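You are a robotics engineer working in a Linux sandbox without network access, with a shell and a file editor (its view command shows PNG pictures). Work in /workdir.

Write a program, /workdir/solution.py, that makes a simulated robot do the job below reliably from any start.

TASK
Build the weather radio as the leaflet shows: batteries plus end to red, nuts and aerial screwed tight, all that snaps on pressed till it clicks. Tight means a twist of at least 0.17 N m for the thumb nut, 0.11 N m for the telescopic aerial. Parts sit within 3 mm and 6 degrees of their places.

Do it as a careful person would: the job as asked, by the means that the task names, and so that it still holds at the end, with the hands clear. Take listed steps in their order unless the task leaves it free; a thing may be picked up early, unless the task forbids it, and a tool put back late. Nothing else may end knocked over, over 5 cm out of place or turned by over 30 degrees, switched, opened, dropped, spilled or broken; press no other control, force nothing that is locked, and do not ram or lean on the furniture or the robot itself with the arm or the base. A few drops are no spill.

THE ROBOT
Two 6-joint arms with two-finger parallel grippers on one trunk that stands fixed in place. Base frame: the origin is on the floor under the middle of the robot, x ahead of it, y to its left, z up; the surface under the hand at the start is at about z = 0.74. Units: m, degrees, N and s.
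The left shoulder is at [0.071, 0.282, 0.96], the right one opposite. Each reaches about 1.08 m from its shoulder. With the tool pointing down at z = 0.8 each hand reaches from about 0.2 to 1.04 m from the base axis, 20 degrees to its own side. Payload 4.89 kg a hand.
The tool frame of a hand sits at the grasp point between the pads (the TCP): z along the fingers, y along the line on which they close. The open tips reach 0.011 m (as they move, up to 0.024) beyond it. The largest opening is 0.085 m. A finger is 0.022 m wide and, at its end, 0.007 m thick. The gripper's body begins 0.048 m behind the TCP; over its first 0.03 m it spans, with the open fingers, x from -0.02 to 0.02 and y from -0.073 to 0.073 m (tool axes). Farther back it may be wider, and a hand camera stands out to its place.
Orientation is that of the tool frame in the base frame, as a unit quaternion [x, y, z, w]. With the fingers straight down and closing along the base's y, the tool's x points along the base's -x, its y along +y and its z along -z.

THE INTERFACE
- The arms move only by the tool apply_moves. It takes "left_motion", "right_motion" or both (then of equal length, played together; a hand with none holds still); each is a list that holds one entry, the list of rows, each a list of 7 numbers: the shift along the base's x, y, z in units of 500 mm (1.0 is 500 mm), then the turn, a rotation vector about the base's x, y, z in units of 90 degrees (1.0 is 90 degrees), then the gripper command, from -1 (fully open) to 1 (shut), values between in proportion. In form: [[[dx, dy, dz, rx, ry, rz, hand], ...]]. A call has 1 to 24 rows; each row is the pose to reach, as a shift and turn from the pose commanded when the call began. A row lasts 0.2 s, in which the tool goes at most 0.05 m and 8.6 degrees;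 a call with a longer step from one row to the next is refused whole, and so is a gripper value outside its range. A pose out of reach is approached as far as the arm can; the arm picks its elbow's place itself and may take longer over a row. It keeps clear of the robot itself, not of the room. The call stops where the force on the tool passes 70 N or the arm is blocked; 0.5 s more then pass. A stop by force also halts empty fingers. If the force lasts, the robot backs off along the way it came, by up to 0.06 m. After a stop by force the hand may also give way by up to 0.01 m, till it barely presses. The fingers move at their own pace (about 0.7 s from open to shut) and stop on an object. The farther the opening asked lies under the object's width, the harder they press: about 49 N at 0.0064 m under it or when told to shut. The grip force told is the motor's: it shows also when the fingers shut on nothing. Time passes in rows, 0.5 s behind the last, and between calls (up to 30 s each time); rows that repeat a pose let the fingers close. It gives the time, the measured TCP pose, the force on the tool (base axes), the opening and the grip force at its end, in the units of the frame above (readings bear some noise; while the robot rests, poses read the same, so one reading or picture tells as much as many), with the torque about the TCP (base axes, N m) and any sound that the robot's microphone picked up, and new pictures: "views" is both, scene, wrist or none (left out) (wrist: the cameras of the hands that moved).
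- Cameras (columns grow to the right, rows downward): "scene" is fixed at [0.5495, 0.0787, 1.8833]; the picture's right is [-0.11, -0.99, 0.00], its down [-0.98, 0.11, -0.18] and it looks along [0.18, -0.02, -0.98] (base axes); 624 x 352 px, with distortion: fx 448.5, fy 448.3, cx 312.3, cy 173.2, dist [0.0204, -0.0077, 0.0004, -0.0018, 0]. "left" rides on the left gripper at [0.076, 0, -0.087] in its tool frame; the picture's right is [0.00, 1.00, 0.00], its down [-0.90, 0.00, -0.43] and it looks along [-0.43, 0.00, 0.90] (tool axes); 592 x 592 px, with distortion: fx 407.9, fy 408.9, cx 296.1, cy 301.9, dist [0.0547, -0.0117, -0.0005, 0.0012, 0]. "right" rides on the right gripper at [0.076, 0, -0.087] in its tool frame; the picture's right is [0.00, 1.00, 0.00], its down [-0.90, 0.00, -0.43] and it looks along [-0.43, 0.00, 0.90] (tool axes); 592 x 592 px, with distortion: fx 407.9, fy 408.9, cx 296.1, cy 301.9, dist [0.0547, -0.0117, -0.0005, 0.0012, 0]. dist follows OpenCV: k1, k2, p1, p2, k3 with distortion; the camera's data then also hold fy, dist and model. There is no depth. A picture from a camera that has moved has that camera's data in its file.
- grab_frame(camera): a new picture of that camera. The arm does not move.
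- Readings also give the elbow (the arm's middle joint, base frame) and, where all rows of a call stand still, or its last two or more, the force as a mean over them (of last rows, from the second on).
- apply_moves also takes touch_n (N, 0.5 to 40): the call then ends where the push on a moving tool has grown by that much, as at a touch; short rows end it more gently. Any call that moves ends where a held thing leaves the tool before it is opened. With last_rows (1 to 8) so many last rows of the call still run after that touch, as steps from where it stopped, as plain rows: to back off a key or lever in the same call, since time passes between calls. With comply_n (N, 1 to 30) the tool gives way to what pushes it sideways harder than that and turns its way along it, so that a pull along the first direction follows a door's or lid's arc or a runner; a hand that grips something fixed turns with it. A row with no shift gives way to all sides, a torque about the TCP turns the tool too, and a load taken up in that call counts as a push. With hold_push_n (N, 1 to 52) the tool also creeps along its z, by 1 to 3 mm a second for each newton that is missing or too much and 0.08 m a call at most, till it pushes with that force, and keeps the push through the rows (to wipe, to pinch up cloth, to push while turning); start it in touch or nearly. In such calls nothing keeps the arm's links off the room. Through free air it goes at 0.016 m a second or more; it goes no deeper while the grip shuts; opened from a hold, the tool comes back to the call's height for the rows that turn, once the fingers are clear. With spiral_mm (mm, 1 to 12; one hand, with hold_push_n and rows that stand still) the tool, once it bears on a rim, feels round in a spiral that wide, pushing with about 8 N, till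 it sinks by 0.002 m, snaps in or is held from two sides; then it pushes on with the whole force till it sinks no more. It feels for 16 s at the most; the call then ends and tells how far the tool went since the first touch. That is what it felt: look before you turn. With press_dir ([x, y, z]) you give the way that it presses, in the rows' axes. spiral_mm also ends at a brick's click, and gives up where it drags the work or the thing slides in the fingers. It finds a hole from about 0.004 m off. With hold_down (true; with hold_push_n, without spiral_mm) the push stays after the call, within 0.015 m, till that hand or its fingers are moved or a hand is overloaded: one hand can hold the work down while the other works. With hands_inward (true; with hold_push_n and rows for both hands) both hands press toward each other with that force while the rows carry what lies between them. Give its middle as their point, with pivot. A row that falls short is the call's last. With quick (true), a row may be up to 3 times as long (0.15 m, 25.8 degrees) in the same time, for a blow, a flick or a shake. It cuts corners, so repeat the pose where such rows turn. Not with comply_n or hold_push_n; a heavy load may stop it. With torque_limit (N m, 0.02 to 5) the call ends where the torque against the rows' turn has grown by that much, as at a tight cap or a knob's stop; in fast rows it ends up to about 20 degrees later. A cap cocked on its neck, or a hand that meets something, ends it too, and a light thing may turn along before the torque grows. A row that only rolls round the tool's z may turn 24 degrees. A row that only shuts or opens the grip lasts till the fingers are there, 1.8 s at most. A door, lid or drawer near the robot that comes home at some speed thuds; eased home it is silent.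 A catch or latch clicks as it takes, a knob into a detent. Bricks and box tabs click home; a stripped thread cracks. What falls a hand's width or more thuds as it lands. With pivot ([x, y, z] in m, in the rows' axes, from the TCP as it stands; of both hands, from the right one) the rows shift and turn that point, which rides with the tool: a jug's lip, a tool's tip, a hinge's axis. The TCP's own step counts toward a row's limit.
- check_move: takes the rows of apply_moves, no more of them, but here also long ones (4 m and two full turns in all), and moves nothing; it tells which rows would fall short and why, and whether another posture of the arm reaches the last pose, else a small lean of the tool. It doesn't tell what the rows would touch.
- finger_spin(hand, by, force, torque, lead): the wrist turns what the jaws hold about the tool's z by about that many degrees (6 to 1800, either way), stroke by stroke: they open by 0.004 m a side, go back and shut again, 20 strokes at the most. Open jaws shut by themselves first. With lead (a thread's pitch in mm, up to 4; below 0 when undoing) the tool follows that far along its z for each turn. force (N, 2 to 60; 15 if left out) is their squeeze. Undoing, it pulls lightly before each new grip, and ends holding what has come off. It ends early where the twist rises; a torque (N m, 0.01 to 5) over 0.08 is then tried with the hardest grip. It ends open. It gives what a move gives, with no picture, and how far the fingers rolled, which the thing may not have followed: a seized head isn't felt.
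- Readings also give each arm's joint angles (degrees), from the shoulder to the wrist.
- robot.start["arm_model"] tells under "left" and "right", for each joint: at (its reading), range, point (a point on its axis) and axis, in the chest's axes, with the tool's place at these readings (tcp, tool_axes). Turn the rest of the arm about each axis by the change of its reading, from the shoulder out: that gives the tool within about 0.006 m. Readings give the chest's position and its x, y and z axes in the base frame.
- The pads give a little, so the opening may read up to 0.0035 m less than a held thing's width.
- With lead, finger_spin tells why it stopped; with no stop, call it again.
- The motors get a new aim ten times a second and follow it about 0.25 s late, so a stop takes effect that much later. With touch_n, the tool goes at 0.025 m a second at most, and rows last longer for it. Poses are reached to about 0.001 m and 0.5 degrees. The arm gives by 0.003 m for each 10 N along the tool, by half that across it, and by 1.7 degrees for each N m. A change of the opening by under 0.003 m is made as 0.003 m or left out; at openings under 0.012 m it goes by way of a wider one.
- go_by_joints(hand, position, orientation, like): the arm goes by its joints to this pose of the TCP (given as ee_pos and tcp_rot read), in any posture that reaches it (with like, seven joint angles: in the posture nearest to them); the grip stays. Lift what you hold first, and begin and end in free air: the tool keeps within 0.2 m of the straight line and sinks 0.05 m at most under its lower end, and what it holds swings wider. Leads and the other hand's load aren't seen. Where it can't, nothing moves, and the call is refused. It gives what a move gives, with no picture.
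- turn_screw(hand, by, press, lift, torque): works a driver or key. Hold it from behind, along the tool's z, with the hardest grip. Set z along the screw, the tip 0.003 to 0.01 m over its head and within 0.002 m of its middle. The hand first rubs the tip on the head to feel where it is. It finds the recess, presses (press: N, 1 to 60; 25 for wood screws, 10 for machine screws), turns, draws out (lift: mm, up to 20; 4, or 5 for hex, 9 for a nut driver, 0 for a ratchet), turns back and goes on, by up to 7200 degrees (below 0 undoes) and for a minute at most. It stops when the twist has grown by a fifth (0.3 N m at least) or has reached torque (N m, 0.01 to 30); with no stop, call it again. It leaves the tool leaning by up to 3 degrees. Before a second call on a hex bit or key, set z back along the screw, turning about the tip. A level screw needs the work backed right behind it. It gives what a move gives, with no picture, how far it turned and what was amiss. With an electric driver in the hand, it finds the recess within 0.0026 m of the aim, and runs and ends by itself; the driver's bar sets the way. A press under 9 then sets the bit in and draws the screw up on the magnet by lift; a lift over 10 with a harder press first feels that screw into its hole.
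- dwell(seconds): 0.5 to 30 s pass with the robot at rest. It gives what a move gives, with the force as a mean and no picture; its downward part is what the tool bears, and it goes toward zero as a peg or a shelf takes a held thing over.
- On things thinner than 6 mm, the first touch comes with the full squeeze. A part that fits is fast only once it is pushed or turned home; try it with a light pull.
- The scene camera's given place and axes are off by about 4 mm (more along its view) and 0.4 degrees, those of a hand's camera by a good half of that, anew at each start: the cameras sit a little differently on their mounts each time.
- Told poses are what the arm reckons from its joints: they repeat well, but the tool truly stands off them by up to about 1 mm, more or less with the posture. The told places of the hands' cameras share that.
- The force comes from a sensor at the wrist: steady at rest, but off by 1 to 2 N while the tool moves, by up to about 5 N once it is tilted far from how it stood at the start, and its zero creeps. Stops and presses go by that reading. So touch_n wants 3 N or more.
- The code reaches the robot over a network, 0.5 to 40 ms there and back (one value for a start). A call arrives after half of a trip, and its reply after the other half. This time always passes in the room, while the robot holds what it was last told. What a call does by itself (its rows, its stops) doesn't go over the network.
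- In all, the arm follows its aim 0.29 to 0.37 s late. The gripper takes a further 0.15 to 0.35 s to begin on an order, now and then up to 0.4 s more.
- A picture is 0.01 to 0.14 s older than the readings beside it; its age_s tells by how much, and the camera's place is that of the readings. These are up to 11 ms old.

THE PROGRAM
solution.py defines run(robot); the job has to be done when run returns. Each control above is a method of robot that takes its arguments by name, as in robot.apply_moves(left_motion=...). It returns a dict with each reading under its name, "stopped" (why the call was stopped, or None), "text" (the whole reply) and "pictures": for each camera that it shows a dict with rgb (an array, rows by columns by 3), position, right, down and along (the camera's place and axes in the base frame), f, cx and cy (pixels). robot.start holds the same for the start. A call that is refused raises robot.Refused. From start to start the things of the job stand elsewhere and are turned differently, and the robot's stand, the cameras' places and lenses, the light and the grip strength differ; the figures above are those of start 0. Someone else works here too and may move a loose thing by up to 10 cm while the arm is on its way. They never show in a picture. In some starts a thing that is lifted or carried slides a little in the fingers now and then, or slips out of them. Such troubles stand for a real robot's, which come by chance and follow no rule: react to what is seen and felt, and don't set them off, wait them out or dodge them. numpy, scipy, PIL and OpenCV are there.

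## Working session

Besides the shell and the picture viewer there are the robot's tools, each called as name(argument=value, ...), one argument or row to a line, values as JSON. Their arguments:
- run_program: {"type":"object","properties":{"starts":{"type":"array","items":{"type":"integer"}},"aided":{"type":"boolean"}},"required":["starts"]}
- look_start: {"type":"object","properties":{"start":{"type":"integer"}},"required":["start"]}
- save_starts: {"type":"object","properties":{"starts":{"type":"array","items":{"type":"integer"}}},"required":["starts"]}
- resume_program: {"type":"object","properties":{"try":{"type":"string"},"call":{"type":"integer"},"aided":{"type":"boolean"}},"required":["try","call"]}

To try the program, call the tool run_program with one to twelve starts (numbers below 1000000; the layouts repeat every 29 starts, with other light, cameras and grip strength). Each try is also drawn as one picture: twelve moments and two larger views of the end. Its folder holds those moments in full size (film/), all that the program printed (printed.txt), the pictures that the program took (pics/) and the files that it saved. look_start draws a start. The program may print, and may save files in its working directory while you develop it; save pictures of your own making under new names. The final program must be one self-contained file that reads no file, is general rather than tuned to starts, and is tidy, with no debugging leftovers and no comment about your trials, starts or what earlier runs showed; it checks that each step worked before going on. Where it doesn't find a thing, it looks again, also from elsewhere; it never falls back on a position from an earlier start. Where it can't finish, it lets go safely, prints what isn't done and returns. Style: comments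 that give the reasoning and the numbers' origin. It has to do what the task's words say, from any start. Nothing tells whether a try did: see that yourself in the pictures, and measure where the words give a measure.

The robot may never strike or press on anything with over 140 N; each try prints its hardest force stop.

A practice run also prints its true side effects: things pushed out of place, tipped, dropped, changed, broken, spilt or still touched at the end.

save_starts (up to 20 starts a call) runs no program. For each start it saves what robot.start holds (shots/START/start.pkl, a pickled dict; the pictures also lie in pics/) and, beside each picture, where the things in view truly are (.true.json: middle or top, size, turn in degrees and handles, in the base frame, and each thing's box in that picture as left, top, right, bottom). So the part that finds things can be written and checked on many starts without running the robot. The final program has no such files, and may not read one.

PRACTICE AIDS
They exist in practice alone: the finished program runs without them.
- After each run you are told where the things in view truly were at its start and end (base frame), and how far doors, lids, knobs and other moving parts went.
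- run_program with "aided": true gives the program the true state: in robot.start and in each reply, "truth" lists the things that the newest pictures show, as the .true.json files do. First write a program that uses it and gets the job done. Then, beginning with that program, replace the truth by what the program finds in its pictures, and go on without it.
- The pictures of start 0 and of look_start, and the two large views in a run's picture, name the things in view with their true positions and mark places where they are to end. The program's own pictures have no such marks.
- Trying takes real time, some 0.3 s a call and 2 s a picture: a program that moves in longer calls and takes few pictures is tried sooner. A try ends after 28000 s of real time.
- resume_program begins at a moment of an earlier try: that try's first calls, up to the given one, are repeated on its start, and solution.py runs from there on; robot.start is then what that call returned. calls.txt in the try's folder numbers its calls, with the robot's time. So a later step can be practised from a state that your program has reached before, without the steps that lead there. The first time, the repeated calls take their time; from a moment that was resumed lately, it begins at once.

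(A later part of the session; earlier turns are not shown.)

```bash
cd /workdir; cat src/d_parts.py src/e_arm.py
```

```text
# ---------------------------------------------------------------------------------------------
# The kit, as measured on close-up pictures. The chassis' x points to its battery bay.
# ---------------------------------------------------------------------------------------------

NUT_STUDS, AERIAL_STUD, LAMP = [(-122, -11), (45, -13)], (-122, 62), (45, -58)
SHAFTS, DYNAMO_AT, CELL_ROWS = [(-95, -46), (-52, -46), (-2, -46)], (20, 36), (-43.2, 0, 43.2)

CHASSIS = Shape(
    box(0, 0, 0, 2, 200, 100, 'black'), box(0, 0, 2, 6, 279, 159, 'orange'), box(64, 0, 6, 41.5, 4, 154, 'orange'),
    *[box(0, s * 78.5, 2, 41.5, 280, 3, 'orange') for s in (-1, 1)],
    *[box(s * 138.5, 0, 2, 41.5, 3, 160, 'orange') for s in (-1, 1)],
    disc(-90, 25, 6, 20, 20, 'black', 16), disc(*LAMP, 6, 42, 9, 'black', 5),
    *[disc(*at, 6, 42, 7, 'black') for at in NUT_STUDS + [AERIAL_STUD]],
    *[disc(*at, 42, 57, 3, 'steel') for at in NUT_STUDS + [AERIAL_STUD]],
    *[disc(x, -46, 6, 18, 8, 'black') for x in (-74, -28)], *[disc(x, -46, 18, 27, 2, 'steel') for x in (-74, -28)],
    *[box(x, -46, 6, 18, 6, 36, 'black') for x in (-106, 10)],
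    *[box(20, 36 + s * 22.75, 6, 12, 49, 3.5, 'black') for s in (-1, 1)],
    *[box(20 + s * 22.75, 36, 6, 12, 3.5, 49, 'black') for s in (-1, 1)],
    *[box(-34.3, y, 6, 21.5, 17, 6, 'black') for y in (8, 60)],
    *[box(-34.3 + s * 7.1, y, 21.5, 30, 2.5, 6, 'black') for y in (8, 60) for s in (-1, 1)],
    *[box(-34.3, y, 6, 29, 9.5, 2.5, 'black') for y in (-1.5, 69.7)],
    *[solid for y in CELL_ROWS for solid in (
        box(102, y, 6, 13.7, 40, 32, 'black'), box(130, y, 6, 34.4, 4, 17.5, 'red'),
        box(73.7, y, 6, 34.4, 4, 17.5, 'black'),
        *[box(102 + a * 17, y + b * 15, 13.7, 25.5, 5.5, 2.5, 'black') for a in (-1, 1) for b in (-1, 1)])],
    spacing=2)
PANEL = Shape(
    box(-38.5, 0, 0, 4, 203, 160, 'cream'), box(-38.2, 22, 17.5, 28, 12, 78, 'black'),
    *[box(-38.2, y, 4, 17.5, 11, 10, 'black') for y in (-12, 56)],
    disc(*LAMP, 4, 9.5, 11.5, 'black', 8.5), disc(*LAMP, 4, 4.1, 8.5, 'hole'),
    *[disc(*at, 4, 4.1, 3.4, 'hole') for at in NUT_STUDS], disc(*AERIAL_STUD, 4, 4.1, 4.3, 'hole'),
    *[disc(*at, 4, 4.1, 5.1, 'hole') for at in SHAFTS + [DYNAMO_AT]],
    disc(-90, 25, 4, 4.1, 26, 'hole'), spacing=2)
BOARD = Shape(
    box(0, 0, 0, 4, 128, 42, 'green'), box(46, 0, 4, 21, 28, 28, 'steel'), box(-25, -14.5, 4, 6, 18, 7, 'black'),
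    *[box(x, 0, 4, 21, 18, 18, 'steel') for x in (-47, -4)], *[disc(x, 0, 21, 41, 2.8, 'brass') for x in (-47, -4, 46)],
    *[disc(x, y, 4, 13.7, 3.3, colour)
      for x, y, colour in ((-30, 14, 'blue'), (-20, 14, 'blue'), (25, 14, 'copper'), (16, -14, 'black'))])
SPEAKER = Shape(disc(0, 0, 0, 15, 15, 'black'), disc(0, 0, 15, 22, 19, 'steel'), disc(0, 0, 22, 32.6, 27, 'steel'),
                disc(0, 0, 32.6, 32.8, 24.3, 'black'))
DYNAMO = Shape(box(0, 0, 0, 20, 39.6, 39.6, 'blue'), disc(0, 0, 20, 32, 17, 'steel'), disc(0, 0, 32, 53, 3, 'steel'))
ROD = Shape(disc(0, 0, -33, 33, 5, 'black'), disc(0, 0, -15, 15, 7.8, 'copper'))
BATTERY = Shape(disc(0, 0, -25, 11.8, 12.8, 'purple'), disc(0, 0, 11.8, 23, 12.8, 'white'), disc(0, 0, 23, 25, 3.3, 'steel'))
LID = Shape(box(0, 0, 5, 9, 75, 160, 'orange'), box(0, 0, 9, 24, 10, 50, 'orange'),
            *[box(s * 33, 0, 0, 5, 3, 150, 'orange') for s in (-1, 1)])
NUT = Shape(disc(0, 0, 0, 14.5, 12.5, 'brass'))
SMALL_KNOB = Shape(disc(0, 0, 0, 16, 10.9, 'black'))
TUNING_KNOB = Shape(disc(0, 0, 0, 16, 16.9, 'teal'))
CRANK = Shape(disc(0, 0, 0, 16.5, 11, 'black'), box(18, 0, 0, 5.8, 30, 10, 'black'), disc(27.7, 0, 5.8, 26.3, 5.6, 'yellow'))
BULB = Shape(disc(0, 0, 0, 12, 4.5, 'steel'), disc(0, 0, 12, 29, 7, 'glass'), disc(0, 0, 29, 33.5, 4.8, 'glass'), spacing=1)
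CAP = Shape(disc(0, 0, 0, 23, 14.9, 'red'), disc(0, 0, 23, 27.5, 12.3, 'red'))
AERIAL = Shape(disc(0, 0, 0, 34, 9, 'black'), disc(0, 0, 34, 112, 3.5, 'top'), disc(0, 0, 112, 126, 2.6, 'top'),
               disc(0, 0, 126, 134, 4.4, 'steel'))

STAND = Shape(box(0, 0, 0, 8, 150, 50, 'wood'), disc(19, 0, 8, 20, 9, 'wood', 5.5), disc(19, 0, 8, 8.1, 5.5, 'hole'),
              *[box(x, 0, 8, 24, 6, 20, 'wood') for x in (-65, -13)], spacing=2)
TRAY = Shape(box(0, 0, 0, 4, 152, 75, 'grey'),
             *[box(s * x, 0, 4, 8, 3, 40, 'grey') for x in (10, 41.5, 61.5) for s in (-1, 1)], spacing=2)

# ---------------------------------------------------------------------------------------------
# The arms
# ---------------------------------------------------------------------------------------------

# Link lengths and offsets, read off robot.start["arm_model"].
UPPER_ARM, FOREARM, WRIST_ASIDE, WRIST_AHEAD, WRIST_TO_TCP = 0.425, 0.392, 0.134, 0.1, 0.242
FULL_OPENING = 0.085
FINGERS_DOWN = spin(Y, 180)
HOVER, LOOK = 0.045, 0.08                     # a part waits so high over its seat; a hand looks from so far back


def tool_turn(heading=0.0, lean=0.0, roll=0.0):
    """Fingers down, swung by lean towards the heading, and rolled about their own axis (degrees)."""
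    return spin(Z, heading) @ spin(Y, -lean) @ FINGERS_DOWN @ spin(Z, roll)


def tip_reach(opening):
    """How far the tips lie beyond the TCP: they swing on 57 mm links, from 11 mm open to 24 mm shut."""
    return np.sqrt(0.0572 ** 2 - (opening / 2 - 0.0049) ** 2) - 0.0325


@functools.lru_cache(maxsize=256)
def hand_spheres(opening):
    """The hand as rows (x, y, z, radius) in the tool frame, from its pictures by the other hand."""
    y, tip = opening / 2 / MM, tip_reach(opening) / MM
    finger = [(x, y + 3.5, tip - up, 3.5) for x in (-7.5, -2.5, 2.5, 7.5) for up in np.arange(3.5, 38, 5)]
    finger += [(x, y + 7, tip - up, 6) for x in (-2.5, 2.5) for up in (11, 17, 23, 29, 35)]
    finger += [(x, y + out, tip - up, 10) for x in (-6, 6) for out, up in ((9, 47), (24, 52))]
    finger += [(x, (y + 24) * (1 - s) + (52 + y / 3) * s, (tip - 52) * (1 - s) - (70 + y / 3) * s, 13)
               for x in (-8, 8) for s in (0.33, 0.66, 1)]
    body = [(0, side, -70, 22) for side in (-22, 0, 22)] + [(0, 0, -up, 43) for up in (125, 165, 205)]
    body += [(80, 0, -103, 26), (52, 0, -118, 12), (-42, 0, -97, 22), (-42, 0, -114, 22)]    # camera, plug
    return np.array(finger + [(x, -y, z, r) for x, y, z, r in finger] + body) * MM


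def finger_shape(opening):
    """What of its own hand a camera sees, in the tool frame."""
    y, tip = opening / 2 / MM, tip_reach(opening) / MM
    return Shape(box(0, 0, -100, -49, 32, 80, 'black'), *[solid for s in (-1, 1) for solid in (
        box(0, s * (y + 3.5), tip - 38, tip, 22, 7, 'black'),
        box(0, s * (y + 7), tip - 40, tip - 5, 15, 12, 'black'),
        box(0, s * (y + 16), tip - 58, tip - 37, 30, 34, 'black'),
        box(0, s * (y / 2 + 34), -90, tip - 50, 40, 56, 'black'))], spacing=200)


class Mishap(Exception):
    """A step didn't go as planned; look again and try anew."""


class Arm:
    def __init__(self, robot, side, sounds):
        self.robot, self.side, self.sounds, self.out = robot, side, sounds, 1 if side == 'left' else -1
        self.base = np.add(robot.start['chest position'], robot.start['arm_model'][side]['point'][0])
        self.mount_error = np.eye(4)
        self.top_colour = None
        self.asked = FULL_OPENING
        self.load = self.in_hand = self.width = None            # what it holds, its pose in the tool frame, its width
        self.first_sight = None                                 # how that looked before it could slide
        self.home = pose((0.45, 0.45 * self.out, 1.05)) @ FINGERS_DOWN         # in front of the top, out of the way
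        self.read(robot.start)

    def call(self, control, **arguments):
        try:
            reply = getattr(self.robot, control)(**arguments)
        except self.robot.Refused as refusal:
            raise Mishap(f'the robot refused a move ({refusal})') from None
        self.read(reply)
        return reply

    def read(self, reply):
        side = self.side
        self.T = pose(reply[side + '_ee_pos'], Rotation.from_quat(reply[side + '_tcp_rot']).as_matrix())
        self.force, self.opening = np.array(reply[side + '_force']), reply[side + '_grip_width']
        self.stopped, self.pictures = reply['stopped'] or '', reply.get('pictures')
        self.sounds += [word for line in reply['text'].splitlines() if line.startswith('heard')
                        for word in re.findall('snap|pop', line)]
        if self.load and ('left the tool' in self.stopped or self.opening < self.width / 2):
            load, self.load = self.load, None
            load.lost = load.fallen = True
            raise Mishap(f'the {load.kind.name} slipped out of the fingers')
        if self.load:
            self.load.T = self.T @ self.in_hand

    def solve(self, T):
        """Joint angles (rad) for tool poses with the elbow up, and the reach to spare (< 0: can't)."""
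        x, y, z = T[..., :3, 0], T[..., :3, 1], T[..., :3, 2]
        wrist = T[..., :3, 3] - WRIST_TO_TCP * z - self.base
        heading = np.arctan2(wrist[..., 1], wrist[..., 0]) + self.out * np.arcsin(
            np.minimum(WRIST_ASIDE / np.hypot(wrist[..., 0], wrist[..., 1]), 1))
        ahead = np.stack([np.cos(heading), np.sin(heading), 0 * heading], -1)
        hinge = np.cross(Z, ahead)
        link = unit(np.cross(z, hinge))
        u, v = ((wrist - WRIST_AHEAD * link) * ahead).sum(-1), (wrist - WRIST_AHEAD * link)[..., 2]
        elbow = np.arccos(np.clip((u * u + v * v - UPPER_ARM ** 2 - FOREARM ** 2) / (2 * UPPER_ARM * FOREARM), -1, 1))
        shoulder = np.arctan2(u, v) - np.arctan2(FOREARM * np.sin(elbow), UPPER_ARM + FOREARM * np.cos(elbow))
        pitch = np.arctan2(link[..., 2], (link * ahead).sum(-1))
        aside = np.arcsin(np.clip((z * hinge).sum(-1), -1, 1))
        roll = np.arctan2(-(y * link).sum(-1), -(x * link).sum(-1))
        # The roll joint ends at 175 degrees, and the wrist is singular when the tool points along the hinges.
        allowed = (np.abs(roll) < np.radians(170)) & (np.abs(aside) < np.radians(65)) & (np.abs(pitch) < 1.6)
        spare = np.where(allowed, UPPER_ARM + FOREARM - np.hypot(u, v), -1.0)
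        return np.stack([heading, shoulder, elbow, pitch, aside, roll], -1), spare

    def reaches(self, T, spare=0.003):
        return self.solve(T)[1] > spare

    def posture(self, joints):
        """The tool's pose at these joint angles, and the forearm and wrist as spheres."""
        heading, shoulder, elbow, pitch, aside, roll = joints
        ahead = np.array([np.cos(heading), np.sin(heading), 0])
        hinge = np.array([-ahead[1], ahead[0], 0])
        along = np.sin(shoulder + elbow) * ahead + np.cos(shoulder + elbow) * Z
        end = self.base + UPPER_ARM * (np.sin(shoulder) * ahead + np.cos(shoulder) * Z) + FOREARM * along
        bend = end - self.out * WRIST_ASIDE * hinge
        link, down = np.cos(pitch) * ahead + np.sin(pitch) * Z, np.sin(pitch) * ahead - np.cos(pitch) * Z
        z = np.sin(aside) * hinge + np.cos(aside) * down
        across = np.cos(aside) * hinge - np.sin(aside) * down
        x, y = -np.cos(roll) * link - np.sin(roll) * across, np.cos(roll) * across - np.sin(roll) * link
        wrist = bend + WRIST_AHEAD * link
        centres = [end - s * along for s in (0, 0.08, 0.16, 0.24)] + [(end + bend) / 2, bend, bend - 0.03 * link, wrist]
        return pose(wrist + WRIST_TO_TCP * z, np.c_[x, y, z]), np.c_[centres, np.full(len(centres), 0.062)]

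    def spheres(self, T, opening):
        hand = hand_spheres(opening)
        return np.r_[np.c_[carry(T, hand[:, :3]), hand[:, 3]], self.posture(self.solve(T)[0])[1]]

    def sweep(self, A, B):
        """Tool poses on the straight way in joint space from A to B, within the limits of a row."""
        a, b = self.solve(A)[0], self.solve(B)[0]
        rows = max(1, int(np.abs(b - a).max() / 0.3))
        while True:
            way = [self.posture(a + (b - a) * s)[0] for s in np.linspace(0, 1, rows + 1)]
            over = max(max(np.linalg.norm(Q[:3, 3] - P[:3, 3]) / 0.045, np.linalg.norm(turn_between(P, Q)) / 8)
                       for P, Q in zip(way, way[1:]))
            if over <= 1:
                return way[1:-1] + [B]
            rows = int(rows * over) + 1

    @staticmethod
    def line(A, B, step=0.04):
        """Tool poses on the straight line from A to B."""
        shift, turn = B[:3, 3] - A[:3, 3], turn_between(A, B)
        rows = int(max(np.linalg.norm(shift) / step, np.linalg.norm(turn) / 8)) + 1
        return [twisted(A, np.r_[shift, np.radians(turn)] * k / rows, A[:3, 3]) for k in range(1, rows + 1)]

    def follow(self, way, **options):
        """Runs through the poses, 24 rows a call; True unless it was stopped."""
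        grip = float(np.clip(1 - 2 * self.asked / FULL_OPENING, -1, 1))
        for first in range(0, len(way), 24):
            rows = [[*map(float, (T[:3, 3] - self.T[:3, 3]) / 0.5), *map(float, turn_between(self.T, T) / 90), grip]
                    for T in way[first:first + 24]]
            self.call('apply_moves', **{self.side + '_motion': [rows]}, **options)
            if self.stopped:
                return False
        return True

    def move(self, T, step=0.04, **options):
        return self.follow(self.line(self.T, T, step), **options)

    def set_fingers(self, opening):
        self.asked = min(opening, FULL_OPENING)
        self.follow([self.T])

    def push(self, force, **options):
        """Bears straight down with a force for a good second."""
        self.follow([self.T] * 6, hold_push_n=force, press_dir=[0, 0, -1], **options)

    def ease(self, rest):
        """Takes back a push that has been added to the force at rest; the arm gives some 2200 N/m."""
        for _ in range(4):
            if self.force[2] - rest[2] < 2:
                break
            self.move(raised(self.T, (self.force[2] - rest[2]) / 2200))

    def let_go(self, opening):
        self.load = None
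        self.set_fingers(opening)
        self.move(backed(self.T, LOOK), 0.016)

    def feel(self, T):
        """Goes slowly towards a pose till something is touched; True if it was."""
        return not self.move(T, 0.003, touch_n=4)

    def twirl(self, degrees, torque):
        """Screws what is between the fingers onto its stud, of 1 mm pitch. Returns how far the fingers rolled."""
        reply = self.call('finger_spin', hand=self.side, by=degrees, force=15, torque=torque, lead=1.0)
        self.asked = self.opening
        return abs(reply['fingers rolled'])
```

```bash
cd /workdir; cat src/f_kinds.py src/g_find.py src/h_bench.py
```

```text
# ---------------------------------------------------------------------------------------------
# Kinds of things, and the ways to hold them
# ---------------------------------------------------------------------------------------------

UPRIGHT, LYING = np.eye(4), spin(Y, 90)
ON_EDGE = spin(Y, 10) @ spin(X, 90)           # the crank on its side: its hub is 5.4 mm thicker than its handle
LEANS = (0, 15, -15, 30, -30, 45)             # above 0 the camera is on top; underneath it soon meets the top

# The tool's pose in the thing's frame, and how much worse the grip is than the best one for that thing.
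Grip = collections.namedtuple('Grip', 'tool width cost', defaults=[0])


def grips(at, width, below, headings=(0,), leans=LEANS, rest=UPRIGHT, cost=0):
    """Grips on a resting thing that close across each heading, on a point and a width in mm. The pads reach
    below that point by so much. They are 22 mm wide, so the more they lean, the more it is their corner that holds."""
    found = []
    for heading, lean in itertools.product(headings, leans):
        a = np.radians(lean)
        tip = mm(11 * np.sign(lean) * (np.cos(a) - 1 + abs(lean) / 45), 0, 11 * abs(np.sin(a)) - below)
        tool = pose(carry(rest, np.multiply(at, MM))) @ spin(Z, heading) @ tip @ tool_turn(0, lean, 180)
        found.append(Grip(inverse(rest) @ backed(tool, tip_reach(width * MM)), width * MM, cost))
    return found


class Kind:
    """fold: how many turns about its own z leave it alike. rests: how it can lie on the top."""

    def __init__(self, name, shape, grips=(), fold=1, rests=(UPRIGHT,), reversible=False, count=1):
        self.name, self.shape, self.grips, self.count = name, shape, grips, count
        self.symmetries = np.array([spin(Z, 360 * k / fold) @ flip for k in range(fold)
                                    for flip in (UPRIGHT, spin(X, 180))[:1 + reversible]])
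        self.rests = [pose(-carry(R, shape.middle) * (1, 1, 0) - carry(R, shape.corners)[..., 2].min() * Z) @ R
                      for R in rests]

    def headings(self, rest, step):
        """The turns about the vertical in which a rest looks different."""
        fold = ((rest @ self.symmetries @ inverse(rest))[:, 2, 2] > 0.999).sum()
        return np.arange(0, 360 / fold - 1e-6, max(step, 15 * (fold > 4)))


ROUND, BOTH_WAYS, ACROSS = 24, (0, 180), (90, -90)
WALL_GRIPS = [grip for s in (-1, 1) for at, headings in (
    *[((x, s * 78.5, 36), BOTH_WAYS) for x in (-50, -10, 30)], *[((s * 138.5, y, 36), ACROSS) for y in (-22, 22)])
    for grip in grips(at, 3, 10, headings, (0, 15))]

HANDLE_GRIPS = grips((-38.2, 22, 64.5), 12, 9, ACROSS)       # on the chassis, once the panel is on

# Large and striking things come first: what they explain can't be taken for a smaller thing.
KINDS = {kind.name: kind for kind in (
    Kind('chassis', CHASSIS, WALL_GRIPS),
    # Held the first way round, the panel lets the camera see past its edge.
    Kind('panel', PANEL, grips((-38.2, 3, 22.5), 12, 9, (90,)) + grips((-38.2, 3, 22.5), 12, 9, (-90,), cost=0.8)),
    Kind('lid', LID, grips((0, 0, 17), 10, 5.7, (90,)) + grips((0, 0, 17), 50, 5.7, cost=0.2)
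         + [grip for y in (55, -55) for grip in grips((0, y, 7), 75, 5, (90,), cost=1)], 2),
    Kind('stand', STAND),
    Kind('tray', TRAY, fold=2),
    Kind('tuner board', BOARD, grips((-4, 0, 13), 18, 6.5, BOTH_WAYS + ACROSS) + grips((46, 0, 13), 28, 6.5, BOTH_WAYS)),
    Kind('loudspeaker', SPEAKER, grips((0, 0, 27), 53.6, 9.3), ROUND),
    Kind('dynamo', DYNAMO, grips((0, 0, 16), 40, 6.5), 4),
    Kind('ferrite rod', ROD, grips((0, 0, 0), 15.5, 5, rest=LYING) + grips((0, 0, 0), 66, 5, (90,), rest=LYING, cost=0.4),
         ROUND, [LYING], reversible=True),
    Kind('battery', BATTERY, grips((0, 0, 0), 25, 6.2, BOTH_WAYS, rest=LYING)
         + grips((0, 0, 0), 50, 9, ACROSS, rest=LYING, cost=0.4), ROUND, [LYING], count=3),
    Kind('tuning knob', TUNING_KNOB, grips((0, 0, 9), 33.6, 6), ROUND),
    Kind('cap', CAP, grips((0, 0, 17), 29.5, 6), ROUND),
    Kind('crank', CRANK, grips((0, 0, 9.5), 22, 6, BOTH_WAYS, (0, 15, -15))
         + grips((11.2, 1.9, 17), 43.5, 9, ACROSS, rest=ON_EDGE) + grips((0, 0, 8.2), 16.5, 7, BOTH_WAYS, rest=ON_EDGE),
         rests=[ON_EDGE, UPRIGHT]),
    Kind('thumb nut', NUT, grips((0, 0, 8.5), 24.8, 5.2), ROUND, count=2),
    Kind('small knob', SMALL_KNOB, grips((0, 0, 9), 22, 6), ROUND, count=2),
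    Kind('aerial', AERIAL, grips((0, 0, 95), 8, 11, leans=(0, 15, 30)), ROUND),
    # Taken near its tip and leaning towards its base, the lying bulb can be turned upright in the same grip.
    Kind('bulb', BULB, grips((0, 0, 29.5), 13.6, 6, leans=(-23, -45), rest=LYING)
         + grips((0, 0, 20), 13.6, 5, BOTH_WAYS, rest=LYING) + grips((0, 0, 16.7), 33.5, 5.5, ACROSS, rest=LYING, cost=0.6),
         ROUND, [LYING]))}


class Thing:
    def __init__(self, kind, T):
        self.kind, self.shape, self.T = kind, kind.shape, T
        self.seat = None                      # its pose in the chassis, once it is there
        self.proud = 0.0                      # how far it has still to be pressed or screwed down
        self.lost = False                     # it isn't where it was last seen
        self.fallen = False
        self.stuck = False                    # it lies on its seat, but has to be lifted and put on anew

    @property
    def middle(self):
        return carry(self.T, self.shape.middle)


class Step:
    """A part's way into the chassis. seat: its pose there in the end. It is let go so much above that (mm), or by
    slack higher still. push: the force to seat it in the grip (N). top: the height on it to press on for a click."""

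    def __init__(self, name, seat, above=0.0, slack=1.5, push=6, top=None, twist=None, steepest=20):
        self.kind, self.seat, self.above, self.slack, self.push = KINDS[name], seat, above * MM, slack * MM, push
        self.top, self.twist, self.steepest = top, twist, steepest

    def holds(self, T):
        """Whether a part at this pose in the chassis is in the seat; a round one's own turn is known to 7.5 degrees."""
        shift = carry(T, self.kind.shape.middle) - carry(self.seat, self.kind.shape.middle)
        turn = min(np.linalg.norm(turn_between(self.seat @ alike, T)) for alike in self.kind.symmetries)
        return np.linalg.norm(shift[:2]) < 0.003 and -0.004 < shift[2] < self.above + self.slack + 0.0015 and turn < 9


# The leaflet's order. The batteries' own z is their plus end; it goes to the red contacts at the chassis' +x.
STEPS = [
    Step('dynamo', mm(*DYNAMO_AT, 6)),
    Step('loudspeaker', mm(-90, 25, 6)),
    Step('tuner board', mm(-48, -46, 18)),
    Step('ferrite rod', mm(-34.3, 34, 26.5) @ spin(Z, 90) @ LYING),
    *[Step('battery', mm(102.8, y, 26.7) @ LYING, slack=9, push=17, top=12.8) for y in CELL_ROWS],
    Step('panel', mm(0, 0, 42), slack=2.5),
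    Step('lid', mm(101.5, 0, 37), slack=3, push=20, top=24, steepest=35),
    *[Step('thumb nut', mm(*at, 46), 5.8, twist=0.17) for at in NUT_STUDS],
    Step('tuning knob', mm(*SHAFTS[2], 48), 1, top=16),
    *[Step('small knob', mm(*at, 48), 1, top=16) for at in SHAFTS[:2]],
    Step('crank', mm(*DYNAMO_AT, 48), 1, top=16.5),
    Step('bulb', mm(*LAMP, 30), 9, push=0, top=33.5, steepest=70),
    Step('cap', mm(*LAMP, 45), 1, top=27.5),
    Step('aerial', mm(*AERIAL_STUD, 46), 3.3, twist=0.11)]


# ---------------------------------------------------------------------------------------------
# Finding things
# ---------------------------------------------------------------------------------------------

class Grid:
    """Square cells on a level plane; a row holds one y."""

    def __init__(self, low, high, cell):
        self.origin, self.cell = np.array(low[:2], float), cell
        self.size = tuple(int(n) + 1 for n in (np.array(high[:2]) - self.origin) / cell)

    def points(self, z):
        rows, columns = np.indices(self.size[::-1])
        return np.dstack([self.origin[0] + self.cell * columns, self.origin[1] + self.cell * rows, 0 * rows + z])

    def index(self, points):
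        at = np.clip(np.round((points[..., :2] - self.origin) / self.cell).astype(int), 0, np.subtract(self.size, 1))
        return at[..., 1], at[..., 0]


def stencils(shape, rest, cell):
    """A resting shape seen from straight above: (colour, height, mask) for each colour that shows low down,
    and the mask of a band around it."""
    gap = 0.003 + 0.08 * shape.radius                     # large things have wide shadows
    half = int((shape.radius + gap + 0.008) / cell)
    grid = Grid([-half * cell] * 2, [(half + 0.5) * cell] * 2, cell)
    eye = 30 * Z
    depth, solid = shape.cast(carry(inverse(rest), eye), unit(grid.points(0).reshape(-1, 3) - eye) @ rest[:3, :3])
    tint = np.where(depth < np.inf, shape.tint[solid], -1).reshape(grid.size)
    height = carry(rest, shape.centre)[solid, 2].reshape(grid.size)
    masks = [(t, np.median(height[tint == t]), tint == t) for t in np.unique(tint) if t > TINT['top']]
    outside = cv2.distanceTransform(np.uint8(tint < 0), cv2.DIST_L2, 3) * cell
    return ([m for m in masks if m[2].sum() > 0.035 * (tint >= 0).sum() and m[1] < 0.06],
            (outside > gap) & (outside < gap + 0.007))


def guesses(views, explained, kind, rest, low, high, level, allowed):
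    """Allowed poses between two corners where a resting thing would account for the colours that are not yet
    explained, with nothing strange around it: (merit, pose) each."""
    grid = Grid(low, high, max(0.002, kind.shape.radius / 30))
    masks, band = stencils(kind.shape, rest, grid.cell)
    layers = []
    for tint, z, mask in masks:
        seen = sum(view.flattened(1, grid, level + z) for view in views)
        like = sum(view.flattened(view.likeness(tint) * (1 - 0.8 * known), grid, level + z)
                   for view, known in zip(views, explained))
        layers.append(((like + 0.03) / (seen + 0.2), np.float32(mask) / mask.sum(), 1 / len(masks)))
    # The thing's own flanks hide part of the band, so each cell of it counts as the best view shows it.
    z = level + min(0.02, carry(rest, kind.shape.middle)[2])
    clear = np.max([view.flattened(known, grid, z) for view, known in zip(views, explained)], 0)
    clear[sum(view.flattened(1, grid, z) for view in views) < 0.5] = 0.6
    layers.append((clear, np.float32(band) / band.sum(), 0.5))
    found, points, middle = [], grid.points(level), (len(band) - 1) / 2
    headings = kind.headings(rest, np.clip(0.5 / kind.shape.radius, 5, 15))
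    for half in np.array_split(headings, 1 + (headings[-1] > 180)):         # ends can look much alike
        merits = np.ones((len(half), *clear.shape), np.float32)
        for merit, heading in zip(merits, half):
            M = cv2.getRotationMatrix2D((middle, middle), -float(heading), 1)
            for like, mask, power in layers:
                merit *= np.maximum(cv2.filter2D(like, -1, cv2.warpAffine(mask, M, mask.shape)), 1e-4) ** power
        best = merits.max(0) * allowed(points)
        for _ in range(3):
            row, column = map(int, np.unravel_index(best.argmax(), best.shape))
            heading = half[merits[:, row, column].argmax()]
            found.append((best[row, column] ** (2 / 3), pose(points[row, column]) @ spin(Z, heading) @ rest))
            cv2.circle(best, (column, row), int(max(0.015, 0.4 * kind.shape.radius) / grid.cell), 0, -1)
    return found


FLAT = [0.01, 0.01, 1e-4, 1e-4, 1e-4, 0.2]            # leeway of a thing that rests on something level
ASKEW = [0.008, 0.008, 0.006, 0.2, 0.2, 0.2]          # and of one that may lie on an edge or a rib


def find(views, bench, kind, low, high, rests, levels, fallen=False):
    """The likeliest thing of a kind besides those known, and its merit (0 to 1). What has fallen may lie anywhere."""
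    bodies, allowed = bench.bodies(), bench.allowed(*bench.things * fallen)
    explained = [view.explained(bodies) for view in views]
    found = [guess for rest in rests for level in levels
             for guess in guesses(views, explained, kind, rest, low, high, level, allowed)]
    best, reaches = (0.0, None), (int(7 + 90 * kind.shape.radius), 8, 5, 3)
    for merit, T in sorted(found, key=lambda guess: -guess[0])[:8 * len(levels) * len(rests)]:
        thing = Thing(kind, T)
        if merit > best[0] and not bench.taken(thing.middle):
            near = neighbours(bodies, kind.shape, T)
            ways = [(T, FLAT)] if kind.name in ('chassis', 'aerial') and not fallen or not (fallen or bench.overlaps(thing)) \
                else [(T, FLAT), (raised(T, 0.004), ASKEW)]
            for start, leeway in ways:
                T, share = fit(views, kind.shape, start, leeway, near, reaches, 200)
                if merit * share > best[0] and not bench.taken(carry(T, kind.shape.middle)):
                    best = (merit * share, Thing(kind, T))
    return best


def neighbours(bodies, shape, T, within=0.04):
    """The bodies close enough to a shape to hide part of it or to show behind it."""
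    middle = carry(T, shape.middle)[None]
    return [(other, at) for other, at in bodies if other.distance(carry(inverse(at), middle))[0] < shape.radius + within]


def top_bounds(views):
    """The corners of the part of the work top that holds the kit: its front and left edge as seen, and behind and
    to the right as far as the views go. The floor can look like the top, but the top's edge lies between them."""
    grid = Grid((0.4, -0.7), (1.2, 0.75), 0.004)
    labels = ndimage.label(np.any([ndimage.binary_erosion(view.flattened(view.plain, grid, TABLE) > 0.9) for view in views], 0))[0]
    top = labels == 1 + np.bincount(labels.ravel())[1:].argmax()
    front = np.percentile(top.argmax(1)[top.sum(1) > 20], 15) - 2
    left = len(top) + 1 - np.percentile(top[::-1].argmax(0)[top.sum(0) > 20], 15)
    return grid.origin + (front * grid.cell, 0), np.array([1.2, grid.origin[1] + left * grid.cell])


# ---------------------------------------------------------------------------------------------
# The work top: what is where, and how much room there is
# ---------------------------------------------------------------------------------------------

AMPLE = 0.03                                  # room beyond this isn't worked out
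SURE = 0.25                                   # things score 0.3 to 0.85, look-alikes mostly under 0.2


class Bench:
    def __init__(self):
        self.things = []
        self.jinxed = []                      # holds that have led to trouble
        self.grid = Grid((0.4, -0.8), (1.35, 0.7), 0.007)
        self.low = self.high = self.on_top = None
        self.carved = False
        self.foreign = np.zeros(self.grid.size[::-1], bool)
        self.heights = self.grid.cell * np.arange(56)
        # Till the top has been seen, all of it counts as high as the tallest thing of the kit, the aerial on its stand.
        self.clutter = np.maximum(self.heights - 0.145, 0)[:, None, None] + self.foreign

    def measure(self, views):
        self.low, self.high = top_bounds(views)
        points = self.grid.points(TABLE)[..., :2]
        self.on_top = ((points > self.low + 0.012) & (points < (9, self.high[1] - 0.012))).all(2)

    def one(self, name):
        return next((thing for thing in self.things if thing.kind.name == name), None)

    def bodies(self, *but):
        return [(thing.shape, thing.T) for thing in self.things if thing not in but]

    def radio(self):
        """The chassis and all that is in it."""
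        return [thing for thing in self.things if thing.seat is not None]

    def place_radio(self, T):
        for thing in self.radio():
            thing.T = raised(T @ thing.seat, thing.proud)

    def allowed(self, *but):
        """Tells for points whether a thing can lie there on the top: not in a foreign patch, nor under a large part."""
        large = [(t.shape, t.T) for t in self.things if t.kind.name in ('chassis', 'panel', 'lid') and t not in but]
        free = ~self.foreign & ~self.footprint(large)
        return lambda points: free[self.grid.index(points)]

    def carve(self, views):
        """Marks all else that stands on the top: whatever rises from cells that show neither the bare top nor
        a known thing, as high as no view passes over it. Patches wider than any part, such as the leaflet
        with its drawings of the parts, are foreign and never searched."""
        known = [view.bare | (cv2.dilate(np.uint8(view.painted(self.bodies()) != TINT['top']),
                                         np.ones((25, 25), np.uint8))[::2, ::2] > 0) for view in views]
        layers = [self.on_top]
        for z in self.heights:
            solid = layers[-1] & (sum(view.flattened(k, self.grid, TABLE + z) for view, k in zip(views, known)) < 0.5)
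            solid &= z < 0.28                                                 # the leaflet's board is the highest thing
            layers.append(ndimage.binary_opening(solid, np.ones((3, 3))))     # rims of shadows are thinner
        self.carved = True
        self.foreign = ndimage.binary_dilation(ndimage.binary_opening(layers[1], np.ones((11, 11))), np.ones((7, 7)))
        self.clutter = ndimage.distance_transform_edt(~np.array(layers[1:])) * self.grid.cell

    def strays(self):
        """The places of small patches of clutter amid the kit, which may be parts that weren't recognised."""
        labels, count = ndimage.label((self.clutter[0] == 0) & ~self.foreign)
        places = [self.grid.points(TABLE)[labels == 1 + i].mean(0) for i in range(count)]
        return [at for at in places if at[0] < 1.1 and abs(at[1]) < 0.5]

    def add(self, thing):
        """Takes in a thing that may have counted as clutter so far."""
        self.things.append(thing)
        if self.carved:
            own = ndimage.binary_dilation(self.footprint([(thing.shape, thing.T)]), iterations=3) & ~self.foreign
            if (self.clutter[0][own] == 0).any():
                self.clutter = ndimage.distance_transform_edt((self.clutter > 0) | own) * self.grid.cell

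    def taken(self, point):
        return any(shape.distance(carry(inverse(T), point[None]))[0] < 0 for shape, T in self.bodies())

    def overlaps(self, thing):
        """A thing that reaches over another one may lie on it, or half on it."""
        own = ndimage.binary_erosion(self.footprint([(thing.shape, thing.T)]))
        return (own & self.footprint(self.bodies(thing))).any()

    def room(self, spheres, *but):
        """How far each sphere (x, y, z, radius) is from everything on the top."""
        centres, radius = spheres[..., :3].reshape(-1, 3), spheres[..., 3].ravel()
        layer = np.clip(np.round((centres[:, 2] - TABLE) / self.grid.cell).astype(int), 0, len(self.clutter) - 1)
        room = np.minimum(self.clutter[(layer, *self.grid.index(centres))] - radius, AMPLE)
        for shape, T in self.bodies(*but):
            near = np.flatnonzero(np.linalg.norm(centres - carry(T, shape.middle), axis=1) - radius < shape.radius + AMPLE)
            if len(near):
                room[near] = np.minimum(room[near], shape.distance(carry(inverse(T), centres[near])) - radius[near])
        return room.reshape(spheres.shape[:-1])

    def footprint(self, bodies):
        cells = np.zeros(self.foreign.shape, np.uint8)
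        for shape, T in bodies:
            rows, columns = self.grid.index(carry(T, shape.corners).reshape(-1, 3))
            cv2.fillConvexPoly(cells, cv2.convexHull(np.int32(np.c_[columns, rows])), 1)
        return cells > 0

    def floor_room(self, bodies):
        """For each cell, how far it is from the bodies, the clutter and the top's edges."""
        return np.minimum(ndimage.distance_transform_edt(self.on_top & ~self.footprint(bodies)) * self.grid.cell,
                          self.clutter[0])

    def spots(self, thing, towards, keep_free=()):
        """Free poses in which a thing can be put down, in every rest and heading, on the way to a point."""
        room = np.float32(self.floor_room(self.bodies(thing) + list(keep_free)))
        points, found = self.grid.points(TABLE), []
        detour = sum(np.linalg.norm(points - end, axis=2) for end in (thing.middle, towards))
        detour += 3 * np.maximum(points[..., 0] - 0.78, 0)                   # leaning grips need reach to spare
        n = int(thing.shape.radius / self.grid.cell) + 1
        row, column = np.array(room.shape) // 2
        for rest in thing.kind.rests:
            for heading in thing.kind.headings(rest, 30):
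                turned = spin(Z, heading) @ rest
                cells = self.footprint([(thing.shape, pose(points[row, column]) @ turned)])
                around = cv2.erode(room, np.uint8(cells[row - n:row + n + 1, column - n:column + n + 1]))
                merit = np.where(around > 0.016, np.minimum(around, 0.05) - 0.06 * detour, -9.0)
                for _ in range(4):
                    best = np.unravel_index(merit.argmax(), merit.shape)
                    if merit[best] > -9:
                        found.append(pose(points[best]) @ turned)
                    merit[np.linalg.norm(points - points[best], axis=2) < 0.12] = -9
        return found
```

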